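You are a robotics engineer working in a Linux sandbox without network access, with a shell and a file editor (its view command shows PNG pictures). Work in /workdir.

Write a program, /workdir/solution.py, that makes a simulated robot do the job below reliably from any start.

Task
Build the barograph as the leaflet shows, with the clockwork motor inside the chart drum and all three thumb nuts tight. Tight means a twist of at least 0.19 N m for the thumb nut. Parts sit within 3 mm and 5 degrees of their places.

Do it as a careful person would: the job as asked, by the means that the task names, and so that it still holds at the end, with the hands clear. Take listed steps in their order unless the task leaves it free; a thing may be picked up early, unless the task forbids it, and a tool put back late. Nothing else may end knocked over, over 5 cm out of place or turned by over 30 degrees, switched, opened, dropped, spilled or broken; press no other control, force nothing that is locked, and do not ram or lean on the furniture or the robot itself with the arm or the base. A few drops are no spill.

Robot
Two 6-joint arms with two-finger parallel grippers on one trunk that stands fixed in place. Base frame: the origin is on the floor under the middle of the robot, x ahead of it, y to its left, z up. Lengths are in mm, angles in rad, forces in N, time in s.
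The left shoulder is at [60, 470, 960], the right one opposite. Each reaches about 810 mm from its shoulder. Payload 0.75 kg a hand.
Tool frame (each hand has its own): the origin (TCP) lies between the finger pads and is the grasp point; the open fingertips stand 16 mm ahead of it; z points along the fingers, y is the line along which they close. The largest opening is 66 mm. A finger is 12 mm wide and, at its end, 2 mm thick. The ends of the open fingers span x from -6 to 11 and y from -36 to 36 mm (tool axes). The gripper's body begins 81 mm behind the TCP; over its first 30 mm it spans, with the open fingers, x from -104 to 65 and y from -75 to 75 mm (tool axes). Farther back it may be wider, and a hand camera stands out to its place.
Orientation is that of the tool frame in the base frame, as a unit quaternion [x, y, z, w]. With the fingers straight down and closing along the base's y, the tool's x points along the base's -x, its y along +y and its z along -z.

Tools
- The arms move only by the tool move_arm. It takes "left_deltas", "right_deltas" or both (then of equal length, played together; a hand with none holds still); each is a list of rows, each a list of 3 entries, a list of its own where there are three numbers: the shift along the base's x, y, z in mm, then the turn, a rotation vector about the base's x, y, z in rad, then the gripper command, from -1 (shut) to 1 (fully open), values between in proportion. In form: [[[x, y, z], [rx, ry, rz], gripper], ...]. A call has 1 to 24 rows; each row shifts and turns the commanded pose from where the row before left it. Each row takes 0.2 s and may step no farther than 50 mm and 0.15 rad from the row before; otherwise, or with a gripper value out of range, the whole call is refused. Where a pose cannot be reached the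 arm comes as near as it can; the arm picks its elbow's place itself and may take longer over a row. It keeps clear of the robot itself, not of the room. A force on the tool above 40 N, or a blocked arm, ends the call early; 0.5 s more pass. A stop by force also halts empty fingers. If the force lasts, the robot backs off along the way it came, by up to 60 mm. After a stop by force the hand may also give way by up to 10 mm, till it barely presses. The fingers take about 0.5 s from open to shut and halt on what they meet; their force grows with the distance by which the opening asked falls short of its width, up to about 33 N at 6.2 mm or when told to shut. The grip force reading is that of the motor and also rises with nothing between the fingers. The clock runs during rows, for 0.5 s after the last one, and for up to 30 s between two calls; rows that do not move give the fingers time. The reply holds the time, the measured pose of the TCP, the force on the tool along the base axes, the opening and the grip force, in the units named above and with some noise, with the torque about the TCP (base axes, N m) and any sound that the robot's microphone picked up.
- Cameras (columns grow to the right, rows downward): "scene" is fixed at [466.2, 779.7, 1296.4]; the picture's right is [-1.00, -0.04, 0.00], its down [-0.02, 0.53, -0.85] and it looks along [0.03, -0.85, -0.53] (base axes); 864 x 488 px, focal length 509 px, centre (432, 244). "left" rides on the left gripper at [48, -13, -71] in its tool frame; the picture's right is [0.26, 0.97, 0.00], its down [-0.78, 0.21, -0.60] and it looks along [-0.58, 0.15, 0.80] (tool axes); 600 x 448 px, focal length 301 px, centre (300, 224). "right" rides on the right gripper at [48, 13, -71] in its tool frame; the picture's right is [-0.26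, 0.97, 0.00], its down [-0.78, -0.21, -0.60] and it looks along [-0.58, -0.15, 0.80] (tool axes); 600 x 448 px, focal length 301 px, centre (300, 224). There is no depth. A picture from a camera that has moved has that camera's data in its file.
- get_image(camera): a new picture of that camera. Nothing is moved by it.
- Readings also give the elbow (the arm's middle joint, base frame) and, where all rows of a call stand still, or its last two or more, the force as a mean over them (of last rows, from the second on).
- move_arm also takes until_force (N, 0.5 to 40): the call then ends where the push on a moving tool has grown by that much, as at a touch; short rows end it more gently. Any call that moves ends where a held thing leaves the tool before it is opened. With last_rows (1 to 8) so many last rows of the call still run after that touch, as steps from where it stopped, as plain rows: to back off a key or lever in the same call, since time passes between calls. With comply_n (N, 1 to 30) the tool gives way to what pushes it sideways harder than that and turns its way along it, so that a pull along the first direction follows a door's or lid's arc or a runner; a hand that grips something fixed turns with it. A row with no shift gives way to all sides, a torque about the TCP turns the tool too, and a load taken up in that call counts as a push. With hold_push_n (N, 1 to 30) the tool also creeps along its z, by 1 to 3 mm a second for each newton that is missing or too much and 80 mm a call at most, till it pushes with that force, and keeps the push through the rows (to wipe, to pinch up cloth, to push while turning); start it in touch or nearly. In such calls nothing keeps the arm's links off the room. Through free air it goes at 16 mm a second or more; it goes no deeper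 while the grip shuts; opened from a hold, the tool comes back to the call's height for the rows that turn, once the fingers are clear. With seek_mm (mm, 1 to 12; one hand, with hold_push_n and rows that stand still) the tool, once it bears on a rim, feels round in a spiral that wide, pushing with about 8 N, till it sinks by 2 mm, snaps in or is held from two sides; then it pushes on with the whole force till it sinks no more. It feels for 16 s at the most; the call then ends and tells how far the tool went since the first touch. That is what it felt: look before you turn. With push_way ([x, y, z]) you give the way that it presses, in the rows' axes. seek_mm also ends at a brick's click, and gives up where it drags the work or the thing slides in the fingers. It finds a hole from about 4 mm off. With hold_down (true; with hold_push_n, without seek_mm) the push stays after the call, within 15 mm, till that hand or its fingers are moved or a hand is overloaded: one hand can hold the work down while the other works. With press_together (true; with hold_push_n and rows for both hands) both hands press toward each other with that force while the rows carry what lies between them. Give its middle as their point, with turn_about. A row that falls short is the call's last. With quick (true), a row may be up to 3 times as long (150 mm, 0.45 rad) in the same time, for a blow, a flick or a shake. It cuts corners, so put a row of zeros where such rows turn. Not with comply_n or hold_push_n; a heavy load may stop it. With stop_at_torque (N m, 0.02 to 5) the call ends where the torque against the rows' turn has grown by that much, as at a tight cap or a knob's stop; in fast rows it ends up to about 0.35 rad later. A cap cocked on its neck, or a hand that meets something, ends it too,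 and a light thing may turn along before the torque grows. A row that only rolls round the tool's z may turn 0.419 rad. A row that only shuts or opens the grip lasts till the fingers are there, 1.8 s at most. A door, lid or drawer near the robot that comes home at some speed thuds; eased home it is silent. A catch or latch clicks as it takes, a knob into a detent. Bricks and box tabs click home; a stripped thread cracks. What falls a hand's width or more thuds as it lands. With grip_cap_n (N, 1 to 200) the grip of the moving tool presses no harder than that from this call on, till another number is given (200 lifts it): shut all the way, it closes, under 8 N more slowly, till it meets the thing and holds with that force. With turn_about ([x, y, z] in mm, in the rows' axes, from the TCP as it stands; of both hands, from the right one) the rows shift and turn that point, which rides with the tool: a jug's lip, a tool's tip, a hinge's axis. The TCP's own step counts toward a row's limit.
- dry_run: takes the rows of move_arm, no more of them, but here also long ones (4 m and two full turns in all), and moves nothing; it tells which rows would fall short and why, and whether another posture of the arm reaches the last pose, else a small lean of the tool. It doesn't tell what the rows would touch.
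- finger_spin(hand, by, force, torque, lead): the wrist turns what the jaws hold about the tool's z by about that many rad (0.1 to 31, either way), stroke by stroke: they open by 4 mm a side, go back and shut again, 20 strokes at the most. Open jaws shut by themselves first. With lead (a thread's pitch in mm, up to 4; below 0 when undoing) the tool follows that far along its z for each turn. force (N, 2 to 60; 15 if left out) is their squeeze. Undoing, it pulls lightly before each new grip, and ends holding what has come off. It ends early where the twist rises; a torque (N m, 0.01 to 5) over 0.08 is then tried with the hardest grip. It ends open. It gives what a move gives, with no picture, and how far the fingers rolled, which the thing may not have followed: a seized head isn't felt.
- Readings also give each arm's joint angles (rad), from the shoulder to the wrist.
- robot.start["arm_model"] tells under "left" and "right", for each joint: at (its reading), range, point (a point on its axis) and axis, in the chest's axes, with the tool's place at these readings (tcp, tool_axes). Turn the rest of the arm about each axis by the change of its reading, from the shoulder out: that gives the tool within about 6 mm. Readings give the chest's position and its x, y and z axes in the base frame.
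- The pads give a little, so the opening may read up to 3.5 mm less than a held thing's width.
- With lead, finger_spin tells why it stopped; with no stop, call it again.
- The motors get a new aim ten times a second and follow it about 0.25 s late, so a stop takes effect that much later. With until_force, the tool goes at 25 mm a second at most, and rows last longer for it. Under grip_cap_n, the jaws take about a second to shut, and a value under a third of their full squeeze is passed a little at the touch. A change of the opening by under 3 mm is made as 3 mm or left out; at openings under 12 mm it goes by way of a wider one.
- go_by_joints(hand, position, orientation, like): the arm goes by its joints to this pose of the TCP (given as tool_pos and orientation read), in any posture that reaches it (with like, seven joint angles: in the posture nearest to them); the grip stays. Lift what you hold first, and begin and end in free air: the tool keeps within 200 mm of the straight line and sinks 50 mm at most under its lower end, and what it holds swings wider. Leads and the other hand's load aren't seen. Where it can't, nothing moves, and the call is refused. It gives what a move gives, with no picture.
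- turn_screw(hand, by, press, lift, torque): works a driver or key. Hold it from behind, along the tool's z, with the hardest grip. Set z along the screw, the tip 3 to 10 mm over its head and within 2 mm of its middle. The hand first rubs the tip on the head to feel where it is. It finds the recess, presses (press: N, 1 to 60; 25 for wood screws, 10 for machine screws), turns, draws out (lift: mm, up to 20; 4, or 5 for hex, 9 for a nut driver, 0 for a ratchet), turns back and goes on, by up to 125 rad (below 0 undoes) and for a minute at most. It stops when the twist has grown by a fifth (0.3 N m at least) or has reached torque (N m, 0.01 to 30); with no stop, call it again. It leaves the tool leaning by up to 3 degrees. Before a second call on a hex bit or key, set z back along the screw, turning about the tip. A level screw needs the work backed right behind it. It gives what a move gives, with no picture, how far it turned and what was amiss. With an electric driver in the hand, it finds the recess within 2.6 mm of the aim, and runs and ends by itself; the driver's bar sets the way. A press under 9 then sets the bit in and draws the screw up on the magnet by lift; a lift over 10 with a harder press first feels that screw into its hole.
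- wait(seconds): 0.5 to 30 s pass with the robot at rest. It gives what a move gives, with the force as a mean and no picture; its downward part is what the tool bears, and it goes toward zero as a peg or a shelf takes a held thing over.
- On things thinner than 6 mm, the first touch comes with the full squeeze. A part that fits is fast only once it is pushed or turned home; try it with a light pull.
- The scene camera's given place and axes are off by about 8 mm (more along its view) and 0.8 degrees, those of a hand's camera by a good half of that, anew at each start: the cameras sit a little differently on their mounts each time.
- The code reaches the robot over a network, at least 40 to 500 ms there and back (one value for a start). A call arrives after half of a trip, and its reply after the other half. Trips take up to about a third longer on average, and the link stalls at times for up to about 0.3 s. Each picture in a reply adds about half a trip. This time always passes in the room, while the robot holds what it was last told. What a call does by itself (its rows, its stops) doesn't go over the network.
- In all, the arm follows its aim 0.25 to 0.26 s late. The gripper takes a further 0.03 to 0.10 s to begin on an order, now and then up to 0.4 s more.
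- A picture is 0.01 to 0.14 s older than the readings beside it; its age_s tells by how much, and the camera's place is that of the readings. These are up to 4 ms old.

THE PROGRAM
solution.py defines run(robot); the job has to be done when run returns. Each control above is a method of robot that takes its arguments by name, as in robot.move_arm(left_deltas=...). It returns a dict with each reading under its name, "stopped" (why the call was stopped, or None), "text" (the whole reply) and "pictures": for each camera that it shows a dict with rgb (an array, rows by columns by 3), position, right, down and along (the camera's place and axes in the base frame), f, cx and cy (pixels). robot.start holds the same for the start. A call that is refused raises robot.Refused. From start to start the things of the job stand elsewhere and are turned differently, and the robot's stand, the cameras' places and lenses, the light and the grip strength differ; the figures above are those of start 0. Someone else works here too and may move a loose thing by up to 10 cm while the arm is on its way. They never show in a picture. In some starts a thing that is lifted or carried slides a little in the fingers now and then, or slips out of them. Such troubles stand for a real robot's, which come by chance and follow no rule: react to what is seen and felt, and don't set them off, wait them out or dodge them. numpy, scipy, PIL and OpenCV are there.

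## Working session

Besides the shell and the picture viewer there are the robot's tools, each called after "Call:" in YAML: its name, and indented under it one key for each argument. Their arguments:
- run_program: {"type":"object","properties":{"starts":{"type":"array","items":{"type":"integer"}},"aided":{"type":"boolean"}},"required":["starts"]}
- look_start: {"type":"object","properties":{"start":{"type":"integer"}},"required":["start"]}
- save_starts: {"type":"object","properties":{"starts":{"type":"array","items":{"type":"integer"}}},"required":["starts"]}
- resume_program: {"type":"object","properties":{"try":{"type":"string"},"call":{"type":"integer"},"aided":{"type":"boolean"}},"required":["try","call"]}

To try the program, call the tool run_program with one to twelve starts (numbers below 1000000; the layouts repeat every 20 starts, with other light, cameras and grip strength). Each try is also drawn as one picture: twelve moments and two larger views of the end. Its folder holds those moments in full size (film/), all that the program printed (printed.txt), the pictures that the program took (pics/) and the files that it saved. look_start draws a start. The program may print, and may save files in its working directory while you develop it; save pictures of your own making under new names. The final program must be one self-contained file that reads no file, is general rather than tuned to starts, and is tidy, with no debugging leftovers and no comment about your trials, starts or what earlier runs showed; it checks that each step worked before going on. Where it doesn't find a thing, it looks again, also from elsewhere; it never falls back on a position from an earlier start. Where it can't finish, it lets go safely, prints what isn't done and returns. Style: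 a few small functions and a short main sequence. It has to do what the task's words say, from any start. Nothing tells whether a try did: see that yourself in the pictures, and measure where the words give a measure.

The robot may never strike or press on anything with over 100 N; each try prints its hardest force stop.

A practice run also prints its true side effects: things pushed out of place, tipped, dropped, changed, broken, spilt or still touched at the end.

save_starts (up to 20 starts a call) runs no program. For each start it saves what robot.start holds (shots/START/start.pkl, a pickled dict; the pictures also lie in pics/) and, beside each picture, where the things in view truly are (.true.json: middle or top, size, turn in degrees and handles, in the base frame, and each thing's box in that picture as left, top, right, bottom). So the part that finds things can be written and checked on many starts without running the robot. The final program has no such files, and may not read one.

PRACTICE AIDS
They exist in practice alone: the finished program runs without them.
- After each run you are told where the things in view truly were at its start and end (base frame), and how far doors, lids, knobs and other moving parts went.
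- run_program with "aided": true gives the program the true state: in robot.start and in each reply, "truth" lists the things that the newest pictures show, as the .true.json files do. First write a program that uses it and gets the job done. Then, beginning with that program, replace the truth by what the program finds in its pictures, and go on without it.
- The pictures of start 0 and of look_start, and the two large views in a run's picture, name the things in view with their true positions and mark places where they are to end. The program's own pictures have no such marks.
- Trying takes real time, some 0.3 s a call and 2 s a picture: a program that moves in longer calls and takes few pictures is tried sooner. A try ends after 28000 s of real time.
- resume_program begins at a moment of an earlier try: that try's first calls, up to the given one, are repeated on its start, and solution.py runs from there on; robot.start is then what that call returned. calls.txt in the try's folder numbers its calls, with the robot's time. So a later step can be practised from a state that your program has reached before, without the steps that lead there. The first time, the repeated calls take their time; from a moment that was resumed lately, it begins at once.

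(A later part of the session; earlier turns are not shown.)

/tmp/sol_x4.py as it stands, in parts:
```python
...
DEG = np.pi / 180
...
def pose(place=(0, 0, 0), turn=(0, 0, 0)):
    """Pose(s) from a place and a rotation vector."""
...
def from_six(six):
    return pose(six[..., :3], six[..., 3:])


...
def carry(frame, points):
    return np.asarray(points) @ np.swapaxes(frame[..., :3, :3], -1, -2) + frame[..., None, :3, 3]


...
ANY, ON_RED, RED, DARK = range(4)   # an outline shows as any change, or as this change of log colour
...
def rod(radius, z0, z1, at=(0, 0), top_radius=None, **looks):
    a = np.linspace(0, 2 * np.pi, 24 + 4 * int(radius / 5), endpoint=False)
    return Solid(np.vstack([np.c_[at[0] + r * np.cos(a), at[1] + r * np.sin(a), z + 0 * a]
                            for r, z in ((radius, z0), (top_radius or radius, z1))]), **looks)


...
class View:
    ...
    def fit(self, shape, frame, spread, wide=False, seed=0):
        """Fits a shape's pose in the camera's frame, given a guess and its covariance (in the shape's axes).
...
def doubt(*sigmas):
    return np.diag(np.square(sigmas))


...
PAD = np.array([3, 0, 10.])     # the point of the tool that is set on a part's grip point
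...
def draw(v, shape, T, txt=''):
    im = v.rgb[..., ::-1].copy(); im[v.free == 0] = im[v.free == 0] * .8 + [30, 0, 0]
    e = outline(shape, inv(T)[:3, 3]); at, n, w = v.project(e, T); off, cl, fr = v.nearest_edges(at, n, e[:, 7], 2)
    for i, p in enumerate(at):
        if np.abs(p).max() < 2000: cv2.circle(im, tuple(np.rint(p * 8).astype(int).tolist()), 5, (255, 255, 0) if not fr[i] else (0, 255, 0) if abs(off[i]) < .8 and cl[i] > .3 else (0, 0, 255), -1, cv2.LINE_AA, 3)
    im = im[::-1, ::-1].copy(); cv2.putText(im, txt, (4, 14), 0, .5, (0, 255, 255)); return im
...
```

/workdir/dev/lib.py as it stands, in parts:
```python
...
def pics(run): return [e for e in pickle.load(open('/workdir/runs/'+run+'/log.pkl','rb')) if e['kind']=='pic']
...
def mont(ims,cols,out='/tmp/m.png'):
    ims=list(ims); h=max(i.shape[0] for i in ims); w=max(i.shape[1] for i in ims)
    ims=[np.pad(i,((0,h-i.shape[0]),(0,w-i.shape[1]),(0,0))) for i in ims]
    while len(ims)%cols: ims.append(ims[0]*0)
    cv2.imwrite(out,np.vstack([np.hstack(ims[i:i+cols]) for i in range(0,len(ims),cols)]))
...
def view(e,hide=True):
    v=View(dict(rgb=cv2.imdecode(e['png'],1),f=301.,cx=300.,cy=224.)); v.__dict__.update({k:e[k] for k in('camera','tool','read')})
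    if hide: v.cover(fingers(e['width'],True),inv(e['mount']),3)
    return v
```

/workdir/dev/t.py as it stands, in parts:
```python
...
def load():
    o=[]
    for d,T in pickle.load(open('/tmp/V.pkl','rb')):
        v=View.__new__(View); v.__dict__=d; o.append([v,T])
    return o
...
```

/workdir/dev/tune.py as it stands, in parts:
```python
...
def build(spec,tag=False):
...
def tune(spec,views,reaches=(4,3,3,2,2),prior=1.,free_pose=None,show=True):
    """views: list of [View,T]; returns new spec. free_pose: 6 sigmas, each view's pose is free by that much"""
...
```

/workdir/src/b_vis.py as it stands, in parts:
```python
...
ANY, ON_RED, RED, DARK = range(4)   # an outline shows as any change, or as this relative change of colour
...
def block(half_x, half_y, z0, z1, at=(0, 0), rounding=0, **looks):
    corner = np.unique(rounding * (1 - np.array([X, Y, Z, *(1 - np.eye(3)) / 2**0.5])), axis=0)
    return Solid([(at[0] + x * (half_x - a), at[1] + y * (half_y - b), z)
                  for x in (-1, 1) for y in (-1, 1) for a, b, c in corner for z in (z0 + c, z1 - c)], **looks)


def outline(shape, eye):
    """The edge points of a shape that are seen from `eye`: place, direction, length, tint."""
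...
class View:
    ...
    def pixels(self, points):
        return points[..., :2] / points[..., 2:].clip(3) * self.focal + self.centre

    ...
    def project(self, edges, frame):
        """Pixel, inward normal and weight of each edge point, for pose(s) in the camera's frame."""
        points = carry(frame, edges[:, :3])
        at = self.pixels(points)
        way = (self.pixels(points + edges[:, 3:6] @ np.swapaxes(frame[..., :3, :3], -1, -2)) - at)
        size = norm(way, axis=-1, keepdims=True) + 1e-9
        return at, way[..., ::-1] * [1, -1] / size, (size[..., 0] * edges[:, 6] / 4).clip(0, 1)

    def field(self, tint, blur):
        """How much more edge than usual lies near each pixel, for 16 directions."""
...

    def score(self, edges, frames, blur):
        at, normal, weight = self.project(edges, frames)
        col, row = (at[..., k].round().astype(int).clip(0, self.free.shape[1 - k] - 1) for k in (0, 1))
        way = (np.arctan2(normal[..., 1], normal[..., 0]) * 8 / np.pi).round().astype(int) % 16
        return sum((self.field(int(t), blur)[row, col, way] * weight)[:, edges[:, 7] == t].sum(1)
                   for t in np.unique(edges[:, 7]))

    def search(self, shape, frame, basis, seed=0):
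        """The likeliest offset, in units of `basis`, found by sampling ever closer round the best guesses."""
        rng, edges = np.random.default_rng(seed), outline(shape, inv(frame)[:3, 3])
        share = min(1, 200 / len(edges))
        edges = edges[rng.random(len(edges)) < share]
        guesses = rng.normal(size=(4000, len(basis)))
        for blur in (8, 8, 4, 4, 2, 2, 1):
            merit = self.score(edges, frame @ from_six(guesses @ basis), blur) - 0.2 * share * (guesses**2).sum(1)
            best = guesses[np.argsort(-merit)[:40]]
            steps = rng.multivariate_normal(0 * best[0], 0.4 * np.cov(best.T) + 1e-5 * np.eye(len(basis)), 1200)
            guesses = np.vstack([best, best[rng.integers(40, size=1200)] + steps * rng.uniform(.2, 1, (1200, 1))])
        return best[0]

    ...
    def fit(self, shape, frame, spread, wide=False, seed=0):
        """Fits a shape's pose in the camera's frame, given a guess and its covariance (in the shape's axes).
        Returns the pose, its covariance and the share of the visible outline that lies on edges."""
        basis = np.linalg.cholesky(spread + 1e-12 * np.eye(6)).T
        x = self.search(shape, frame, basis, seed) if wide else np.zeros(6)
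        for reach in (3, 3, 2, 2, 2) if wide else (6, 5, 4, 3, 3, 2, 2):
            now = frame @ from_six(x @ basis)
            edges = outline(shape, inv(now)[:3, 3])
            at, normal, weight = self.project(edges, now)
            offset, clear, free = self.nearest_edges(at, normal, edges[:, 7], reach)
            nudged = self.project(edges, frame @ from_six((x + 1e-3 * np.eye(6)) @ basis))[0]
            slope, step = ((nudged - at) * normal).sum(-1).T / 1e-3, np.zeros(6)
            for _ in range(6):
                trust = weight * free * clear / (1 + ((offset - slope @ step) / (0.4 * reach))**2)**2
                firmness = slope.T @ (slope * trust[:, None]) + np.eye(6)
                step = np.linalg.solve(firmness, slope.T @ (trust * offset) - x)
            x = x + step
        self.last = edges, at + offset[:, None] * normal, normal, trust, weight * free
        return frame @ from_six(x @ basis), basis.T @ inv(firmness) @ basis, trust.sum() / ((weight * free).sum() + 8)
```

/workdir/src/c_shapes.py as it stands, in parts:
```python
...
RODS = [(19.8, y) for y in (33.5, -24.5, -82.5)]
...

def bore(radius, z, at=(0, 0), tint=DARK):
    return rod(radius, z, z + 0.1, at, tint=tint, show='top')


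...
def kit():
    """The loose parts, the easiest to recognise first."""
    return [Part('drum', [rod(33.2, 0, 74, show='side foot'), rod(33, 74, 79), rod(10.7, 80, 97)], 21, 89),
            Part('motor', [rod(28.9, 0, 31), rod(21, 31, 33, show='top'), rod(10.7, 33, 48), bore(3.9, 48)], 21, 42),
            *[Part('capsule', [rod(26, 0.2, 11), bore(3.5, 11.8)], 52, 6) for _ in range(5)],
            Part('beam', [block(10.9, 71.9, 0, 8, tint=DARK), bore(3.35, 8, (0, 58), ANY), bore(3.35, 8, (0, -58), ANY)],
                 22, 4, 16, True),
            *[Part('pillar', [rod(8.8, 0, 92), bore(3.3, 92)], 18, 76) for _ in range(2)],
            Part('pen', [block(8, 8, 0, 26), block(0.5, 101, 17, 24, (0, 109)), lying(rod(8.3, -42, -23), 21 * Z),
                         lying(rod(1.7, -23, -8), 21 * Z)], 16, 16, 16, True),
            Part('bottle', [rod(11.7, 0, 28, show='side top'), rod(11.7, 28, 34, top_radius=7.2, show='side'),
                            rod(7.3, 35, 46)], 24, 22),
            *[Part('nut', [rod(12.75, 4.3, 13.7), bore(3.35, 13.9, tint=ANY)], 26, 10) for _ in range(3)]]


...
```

View /tmp/m.png

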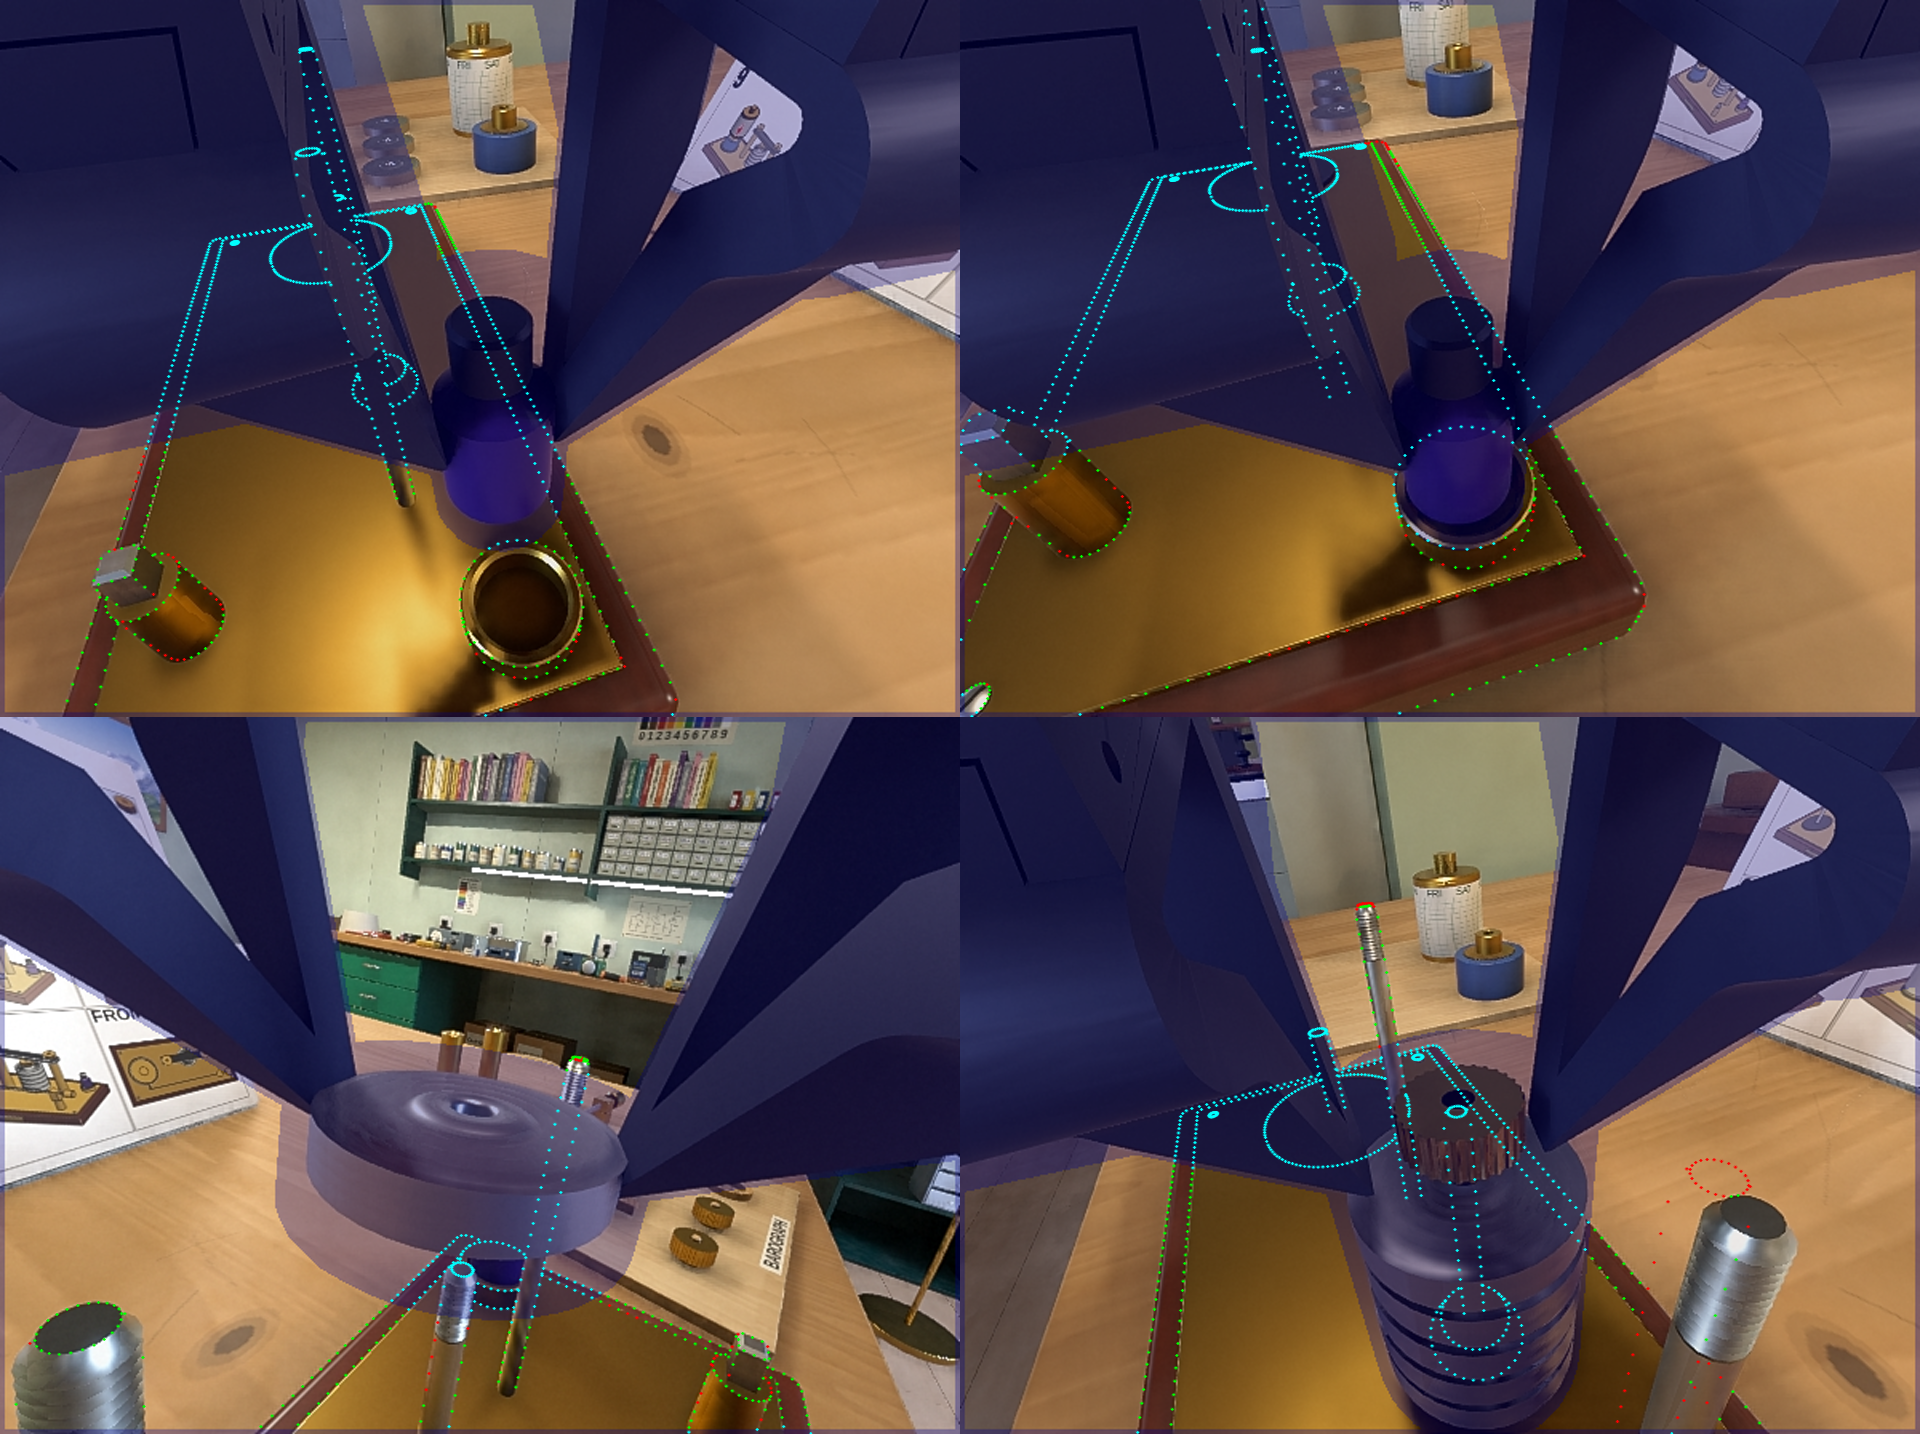

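```bash
cd /workdir; python3 - <<'E'
s=open('src/c_shapes.py').read()
a=s.index('RODS = '); b=s.index('def bore')
s=s[:a]+'''RODS = [(20, y) for y in (33, -25, -83)]
SPINDLE, WELL, POST = (3, 103), (45, -128), (-45, -105)
PLATE = 30
PLINTH = [block(78, 159.9, 5, 27.1, rounding=5, tint=RED), block(66.5, 148, 29.1, 29.3, tint=ON_RED),
          rod(13.8, PLATE, 38.3, RODS[1], 9.9), rod(35.9, PLATE, 33, SPINDLE, tint=DARK),
          rod(3.9, 33, 78.3, SPINDLE, show='top side'), rod(16.2, PLATE, 39.5, WELL),
          rod(8.3, PLATE, 56.2, POST), block(4.05, 4.05, 56, 67.8, POST)]
for place, height in zip(RODS, (144, 112, 144)):
    PLINTH += [rod(2.95, PLATE, height - 2, place, show='side'), rod(2.95, height - 2, height, place, 2, show='top side')]
PLINTH += [rod(3, PLATE, 30.4, place, show='top') for place in ((-58, -140), (-58, 140), (58, 140))]


'''+s[b:]
open('src/c_shapes.py','w').write(s)
E
cat > dev/t10.py <<'E'
from tune import *
K={p.name:p for p in kit()}
SPEC=dict(
capsule=[['disc','r',0,0,26,26,.5,10.5,{}],['bore','r',0,0,3.5,3.5,11.8,11.85,dict(show='top',tint=DARK)]],
nut=[['wheel','r',0,0,13,13,4.3,13.7,{}],['bore','r',0,0,3.35,3.35,13.9,13.95,dict(show='top')]],
bottle=[['body','r',0,0,12,12,.7,28,{}],['neck','c',0,0,12,7.2,28,34,dict(show='side')],['cap','r',0,0,7.4,7.4,35,45,dict(show='side foot')],['top','c',0,0,7.4,6.4,45,46,dict(show='top')]])
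def held(run,i,name,at):
    e=pics(run)[i]; v=view(e); W=pose(carry(v.tool,[at])[0]-K[name].grip*Z)
    T,C,q=v.fit(build(SPEC[name]),inv(v.camera)@W,doubt(2,2,2,.01,.01,.001),True); return [v,T]
def standing(run,i,name,p):
    e=pics(run)[i]; v=view(e)
    T,C,q=v.fit(build(SPEC[name]),inv(v.camera)@pose(p),doubt(2,2,1,.003,.003,.001),True); return [v,T]
if __name__=='__main__':
  ims=[]
  D=dict(bottle=[held('015_start1',i,'bottle',PAD) for i in(3,5,8)]+[held('011_start1',i,'bottle',PAD) for i in(3,6)]+[standing('015_start1',i,'bottle',(447,-384,748)) for i in(1,2)],
   nut=[standing('022_start1',i,'nut',(522.5,-25.6,z)) for i,z in((0,844),(5,842.5),(12,841),(24,838.5))]+[standing('019_start1',i,'nut',(521.5,-24,z)) for i,z in((2,843),(6,840))],
   capsule=[held('015_start1',i,'capsule',PAD+(0,0,1)) for i in(12,14,17,21,25,30,39,48)])
  for k,V in D.items():
    for v,T in V: print(k,(inv(v.tool)@v.camera@T)[:3,3],(v.camera@T)[:3,3],(v.camera@T)[:2,2]/DEG)
    S=build(tune(SPEC[k],V,(4,3,2,2),prior=.5,free_pose=[1,1,.5,.005,.005,.001]))
    for v,T in V[:1]+V[-2:]:
        at=v.project(outline(S,inv(T)[:3,3]),T)[0]; ims.append(draw(v,S,T,s=min(6,460/np.ptp(at,axis=0).max()),crop=250,txt=k))
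  mont(ims,3)
E
python3 dev/t10.py
```

```text
bottle [ 7.36 -0.14 31.92] [ 547.68 -115.55  816.03] [-0.07 -0.17]
bottle [ 7.34 -0.15 31.78] [ 549.45 -121.25  799.01] [0.11 0.3 ]
bottle [ 8.79 -0.16 30.02] [ 547.98 -128.33  780.29] [-0.18 -0.1 ]
bottle [ 6.91 -0.05 31.65] [ 548.26 -126.7   805.43] [0.07 0.19]
bottle [ 7.06  0.05 30.58] [ 545.91 -128.25  779.79] [-0.11 -0.4 ]
bottle [20.57 -0.27 90.06] [ 448.75 -383.94  747.45] [-0.01  0.06]
bottle [16.59  0.6  73.81] [ 448.54 -383.91  747.26] [-0.    0.05]
body       -0.04?   -0.05?   11.91    11.91?    0.96?   28.20? q 0.78 of 235
neck       -0.21?   -0.15?   11.82?    7.14?   27.86?   33.95? q 0.81 of 2
cap         0.05?    0.00?    7.42     7.42?   33.97?   45.00? q 0.86 of 111
top         0.06?   -0.05?    7.40?    6.38    45.00?   45.96? q 0.70 of 181
nut [ 2.71 -0.47 18.88] [522.33 -24.92 842.83] [-0.01 -0.  ]
nut [ 4.4   0.75 18.02] [523.18 -24.16 841.62] [0.02 0.02]
nut [ 6.14  0.47 19.47] [522.85 -24.65 840.27] [0.01 0.01]
nut [ 6.95 -0.68 21.89] [522.69 -24.91 837.66] [0.01 0.01]
nut [-1.27 -1.89 17.41] [521.4  -24.59 841.44] [ 0.   -0.02]
nut [-1.02 -1.81 21.6 ] [521.57 -24.58 838.63] [-0.01 -0.01]
wheel       0.03?    0.08?   12.91    12.91?    3.99?   13.77? q 0.66 of 306
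bore        0.01?    0.00?    3.28     3.28?   13.87?   13.92? q 0.84 of 85
capsule [10.66  0.04 17.78] [533.49 -23.3  891.48] [0.22 0.15]
capsule [10.07  0.2  18.16] [525.85 -24.34 869.22] [ 0.11 -0.55]
capsule [10.16  0.12 18.04] [521.76 -23.55 852.45] [ 0.06 -0.4 ]
capsule [ 9.73  0.08 19.01] [533.68 -21.75 887.8 ] [ 0.06 -0.25]
capsule [ 9.27  0.21 19.21] [523.06 -22.7  856.46] [-0.19 -0.77]
capsule [11.01  0.09 19.27] [532.01 -20.93 887.65] [ 0.63 -0.88]
capsule [10.12 -0.04 19.3 ] [533.18 -20.14 888.28] [0.11 0.25]
capsule [10.77 -0.   18.86] [532.38 -18.93 889.41] [ 0.07 -0.16]
disc       -0.23?    0.38?   26.00?   26.00?    1.47?   10.49? q 0.86 of 401
bore        0.55?   -0.43?    3.74     3.74?   11.02?   11.07? q 0.63 of 62
```

View /tmp/m.png

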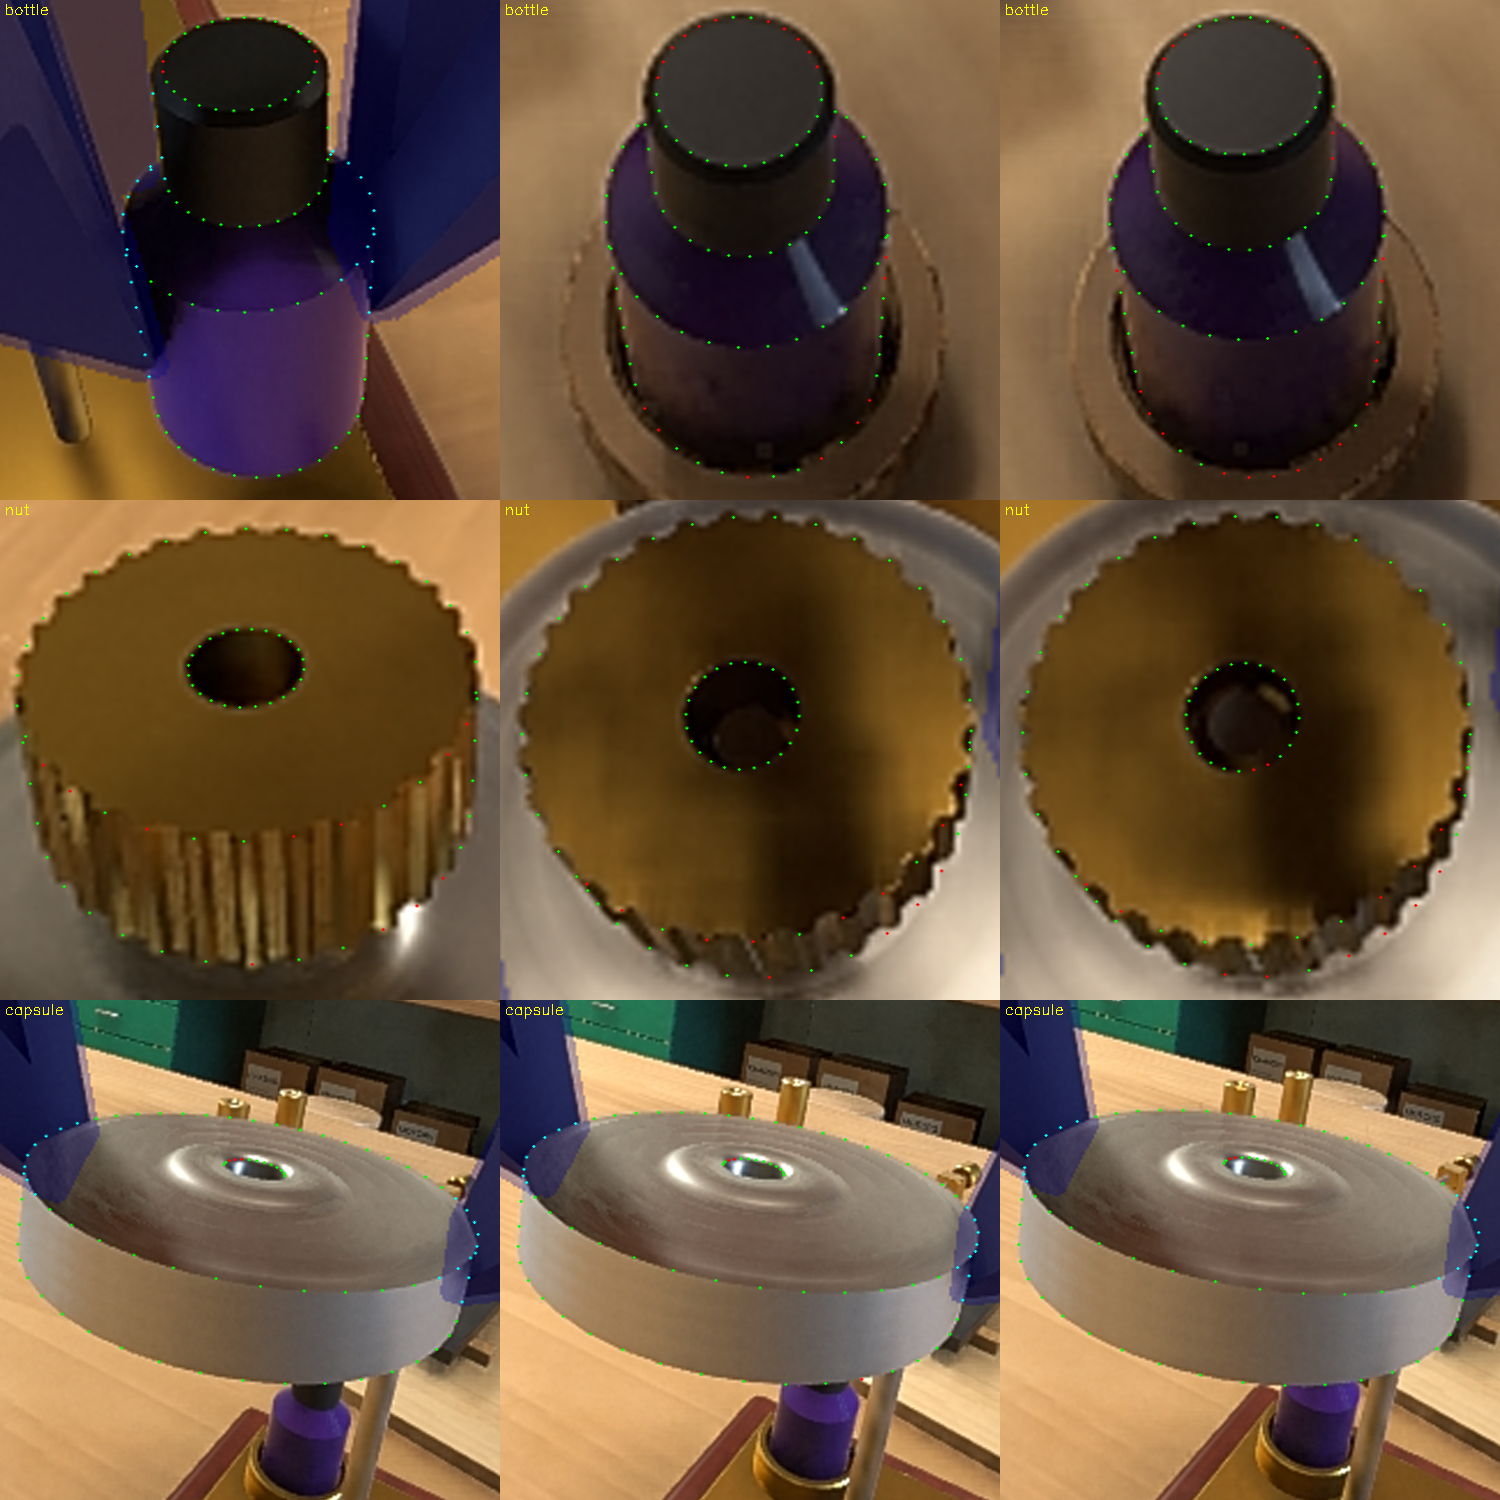

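```bash
cd /workdir; python3 - <<'E'
s=open('src/c_shapes.py').read()
s=s.replace("[rod(26, 0.2, 11), bore(3.5, 11.8)]","[rod(26, 1.5, 10.5), bore(3.5, 11.7)]")
s=s.replace('''[rod(11.7, 0, 28, show='side top'), rod(11.7, 28, 34, top_radius=7.2, show='side'),
                            rod(7.3, 35, 46)]''','''[rod(11.9, 0.8, 28.1), rod(11.9, 28.1, 34, top_radius=7.2, show='side'),
                            rod(7.4, 34, 45, show='side foot'), rod(7.4, 45, 46, top_radius=6.4, show='top side')]''')
s=s.replace("[rod(12.75, 4.3, 13.7), bore(3.35, 13.9, tint=ANY)]","[rod(12.8, 4.1, 13.8), bore(3.3, 13.9, tint=ANY)]")
s=s.replace("rod(8.8, 0, 92)","rod(8.95, 0, 92)")
open('src/c_shapes.py','w').write(s)
E
cat > src/f_find.py <<'E'


# ---------------------------------------------------------------- finding the loose parts

CELL = 48


def merit(views, part, middle, offsets, blur):
    """How well the part's outline lies on edges in all views, for poses `offsets` about a pose `middle`."""
    total, seen = np.zeros(len(offsets)), 25
    for view in views:
        frame = inv(view.camera) @ middle
        if (abs(view.pixels(frame[:3, 3]) - view.centre) < view.centre + 30).all():
            edges = outline(part.shape, inv(frame)[:3, 3])
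            edges = edges[norm(edges[:, :2], axis=1) < 30 * 8 / blur + 10]
            stride = len(edges) // 60 + 1
            score, weight = view.score(edges[::stride], frame @ offsets, blur)
            total, seen = total + stride * score, seen + stride * weight
    return total / seen


def candidates(views, part, middles):
    """Poses at which the part may stand, the likeliest first: a grid search, then a close one round each peak."""
    steps = np.arange(2 - CELL / 2, CELL / 2, 4)
    yaws = np.arange(-40, 41, 5) * DEG if part.long else [0]
    grid = from_six(np.array([(x, y, 0, 0, 0, yaw) for x in steps for y in steps for yaw in yaws]))
    peaks = []
    for middle in middles:
        merits = merit(views, part, pose(middle), grid, 3)
        peaks.append((merits.max(), pose(middle) @ grid[merits.argmax()]))
    rng, found = np.random.default_rng(0), []
    for _, frame in sorted(peaks, key=lambda peak: -peak[0])[:20]:
        for blur, scale in ((2, 1), (1, 0.5), (1, 0.2)):
            offsets = from_six(rng.normal(size=(400, 6)) * scale * [3, 3, 3, 0, 0, 0.04 * part.long])
            merits = merit(views, part, frame, offsets, blur)
            frame = frame @ offsets[merits.argmax()]
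        found.append((merits.max(), frame))
    return sorted(found, key=lambda peak: -peak[0])
E
python3 - <<'E'
s=open('/workdir/src/b_vis.py').read()
s=s.replace('''        return sum((self.field(int(t), blur)[row, col, way] * weight)[:, edges[:, 7] == t].sum(1)
                   for t in np.unique(edges[:, 7]))''','''        return sum((self.field(int(t), blur)[row, col, way] * weight)[:, edges[:, 7] == t].sum(1)
                   for t in np.unique(edges[:, 7])), (weight * self.free[row, col]).sum(1)''')
s=s.replace("merit = self.score(edges, frame @ from_six(guesses @ basis), blur) -","merit = self.score(edges, frame @ from_six(guesses @ basis), blur)[0] -")
s=s.replace('''    def score(self, edges, frames, blur):
''','''    def score(self, edges, frames, blur):
        """For each pose: the edge found along the outline, and the length of outline in sight."""
''')
s=s.replace("        self.last = edges, at + offset[:, None] * normal, normal, trust, weight * free\n","")
open('/workdir/src/b_vis.py','w').write(s)
E
cat > dev/t11.py <<'E'
from lib import *
import json
NAMES = dict(drum='drum', motor='motor', capsule='capsule', beam='beam', pillar='pillar', pen='pen arm', bottle='bottle', nut='nut')
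for s in map(int,sys.argv[1:]):
    run='009_start%d'%s; E=pics(run); V=[view(e) for e in E[15:19]+E[20:24]]; P=pickle.load(open('/workdir/runs/'+run+'/cp_cal.pkl','rb'))['P']
    tr=[t for e in E[14:24] for t in e['truth']]; pl=[t for t in tr if 'plinth' in t['name']][0]['centre']; sh=P[:2,3]-pl[:2]
    print('start',s,sh)
    for p in {p.name:p for p in kit()}.values():
        t0=time.time(); mids=[P[:3,3]+(x,sg*y,p.rest) for x in np.arange(-192,200,CELL) for y in np.arange(192,500,CELL) for sg in(1,-1)]
        C=candidates(V,p,mids); T=np.array([np.array(t['centre'][:2])+sh+((pose(turn=(t['yaw']+90)*DEG*Z)@[-3,-83,0,0])[:2] if p.name=='pen' else 0) for t in tr if NAMES[p.name] in t['name']])
        keep=[]
        for m,f in C:
            if all(norm((f-g)[:2,3])>15 for _,g in keep): keep.append((m,f))
        n=sum(q.name==p.name for q in kit())
        print(' %-7s %.0fs'%(p.name,time.time()-t0),' '.join('%.2f%s(%.0f z%.0f)'%(m,'*' if norm(T-f[:2,3],axis=1).min()<6 else '',norm(T-f[:2,3],axis=1).min(),f[2,3]-740) for m,f in keep[:n+3]))
E
(python3 dev/t11.py 0 1 > /tmp/a.txt & python3 dev/t11.py 7 9 > /tmp/b.txt; wait; cat /tmp/a.txt /tmp/b.txt)
```

```text
start 7 [-6.76 -5.27]
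 drum    5s 0.21*(3 z7) 0.06(643 z8) 0.06(558 z6) 0.06(562 z16)
 motor   5s 0.22*(1 z9) 0.06(479 z4) 0.05(108 z15) 0.05(562 z8)
 capsule 1s 0.18*(3 z8) 0.17*(2 z7) 0.16*(3 z8) 0.16*(2 z7) 0.14*(4 z5) 0.13(104 z7) 0.07(130 z12) 0.07(107 z9)
 beam    7s 0.30*(2 z14) 0.19(633 z13) 0.17(36 z12) 0.16(55 z13)
 pillar  1s 0.33*(2 z7) 0.30*(2 z6) 0.12(33 z3) 0.12(32 z1) 0.10(33 z14)
 pen     8s 0.15*(1 z14) 0.12(690 z10) 0.10(294 z12) 0.10(707 z15)
 bottle  1s 0.23*(2 z6) 0.09(787 z10) 0.08(75 z-6) 0.07(222 z4)
 nut     1s 0.27*(2 z6) 0.25*(3 z6) 0.23*(2 z9) 0.09(170 z3) 0.09(73 z3) 0.08(62 z7)Traceback (most recent call last):
  File "/workdir/dev/t11.py", line 6, in <module>
    tr=[t for e in E[14:24] for t in e['truth']]; pl=[t for t in tr if 'plinth' in t['name']][0]['centre']; sh=P[:2,3]-pl[:2]
                                                     ~~~~~~~~~~~~~~~~~~~~~~~~~~~~~~~~~~~~~~~~^^^
IndexError: list index out of range
Traceback (most recent call last):
  File "/workdir/dev/t11.py", line 6, in <module>
    tr=[t for e in E[14:24] for t in e['truth']]; pl=[t for t in tr if 'plinth' in t['name']][0]['centre']; sh=P[:2,3]-pl[:2]
                                                     ~~~~~~~~~~~~~~~~~~~~~~~~~~~~~~~~~~~~~~~~^^^
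IndexError: list index out of range
```

```bash
cd /workdir; sed -i "s/pl=\[t for t in tr if 'plinth'/pl=[t for e in E[:14] for t in e['truth'] if 'plinth'/" dev/t11.py; (python3 dev/t11.py 0 1 > /tmp/a.txt & python3 dev/t11.py 9 > /tmp/b.txt; wait; cat /tmp/a.txt /tmp/b.txt); cat > dev/t.py <<'E'
from lib import *
ims=[]
for s in (7,9):
    E=pics('009_start%d'%s)
    ims+=[cv2.imdecode(E[i]['png'],1)[::-1,::-1,::-1].copy() for i in (14,15,18,19,20,23)]
mont(ims,3)
E
python3 dev/t.py
```

```text
start 0 [ 0.18 -2.29]
 drum    5s 0.23*(1 z8) 0.07(652 z9) 0.07(635 z7) 0.06(634 z15)
 motor   5s 0.22*(1 z10) 0.05(171 z2) 0.05(567 z13) 0.05(105 z10)
 capsule 1s 0.18*(1 z9) 0.18*(0 z9) 0.17*(0 z10) 0.16*(2 z5) 0.15*(1 z10) 0.10(105 z-3) 0.08(142 z3) 0.07(505 z15)
 beam    7s 0.32*(3 z15) 0.21(20 z12) 0.18(35 z15) 0.17(149 z4)
 pillar  1s 0.31*(3 z9) 0.29*(2 z8) 0.13(33 z3) 0.09(503 z16) 0.09(19 z4)
 pen     9s 0.15*(3 z16) 0.12(31 z14) 0.11(307 z16) 0.11(731 z16)
 bottle  1s 0.23*(4 z8) 0.09(804 z9) 0.08(79 z9) 0.07(243 z10)
 nut     1s 0.25*(3 z8) 0.25*(3 z6) 0.25*(1 z8) 0.09(73 z4) 0.09(88 z10) 0.09(168 z6)
start 1 [7.59 0.63]
 drum    4s 0.22*(0 z7) 0.10(654 z4) 0.07(650 z2) 0.07(646 z4)
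 motor   5s 0.24*(1 z9) 0.06(106 z14) 0.06(556 z12) 0.05(183 z5)
 capsule 1s 0.22*(1 z8) 0.20*(1 z9) 0.19*(1 z8) 0.16*(1 z8) 0.16*(1 z7) 0.13(105 z2) 0.11(124 z17) 0.10(609 z-1)
 beam    8s 0.33*(1 z14) 0.24(142 z5) 0.23(20 z13) 0.20(39 z12)
 pillar  2s 0.33*(1 z7) 0.32*(1 z7) 0.11(38 z2) 0.10(231 z9) 0.09(17 z7)
 pen     9s 0.17*(3 z13) 0.13(710 z15) 0.12(676 z13) 0.11(76 z3)
 bottle  1s 0.25*(2 z7) 0.08(139 z14) 0.08(88 z11) 0.08(667 z10)
 nut     1s 0.28*(2 z6) 0.27*(1 z8) 0.26*(2 z7) 0.08(74 z5) 0.08(173 z4) 0.08(247 z9)
start 9 [-1.89 -3.41]
 drum    5s 0.19*(4 z7) 0.07(614 z11) 0.06(620 z17) 0.06(539 z13)
 motor   5s 0.18*(3 z9) 0.06(105 z18) 0.06(574 z10) 0.05(582 z2)
 capsule 1s 0.18*(4 z12) 0.17*(3 z10) 0.16*(3 z8) 0.14*(3 z9) 0.12*(4 z8) 0.11(105 z5) 0.10(131 z16) 0.08(231 z13)
 beam    8s 0.28*(2 z15) 0.18(43 z14) 0.15(48 z12) 0.14(66 z12)
 pillar  1s 0.30*(2 z8) 0.28*(1 z9) 0.10(233 z17) 0.10(233 z16) 0.09(31 z2)
 pen     9s 0.14*(3 z18) 0.12(288 z11) 0.11(31 z14) 0.11(33 z14)
 bottle  1s 0.21*(3 z7) 0.07(789 z9) 0.07(135 z9) 0.07(78 z11)
 nut     1s 0.27*(3 z9) 0.26*(3 z7) 0.26*(3 z9) 0.09(72 z1) 0.08(88 z10) 0.07(63 z11)
```

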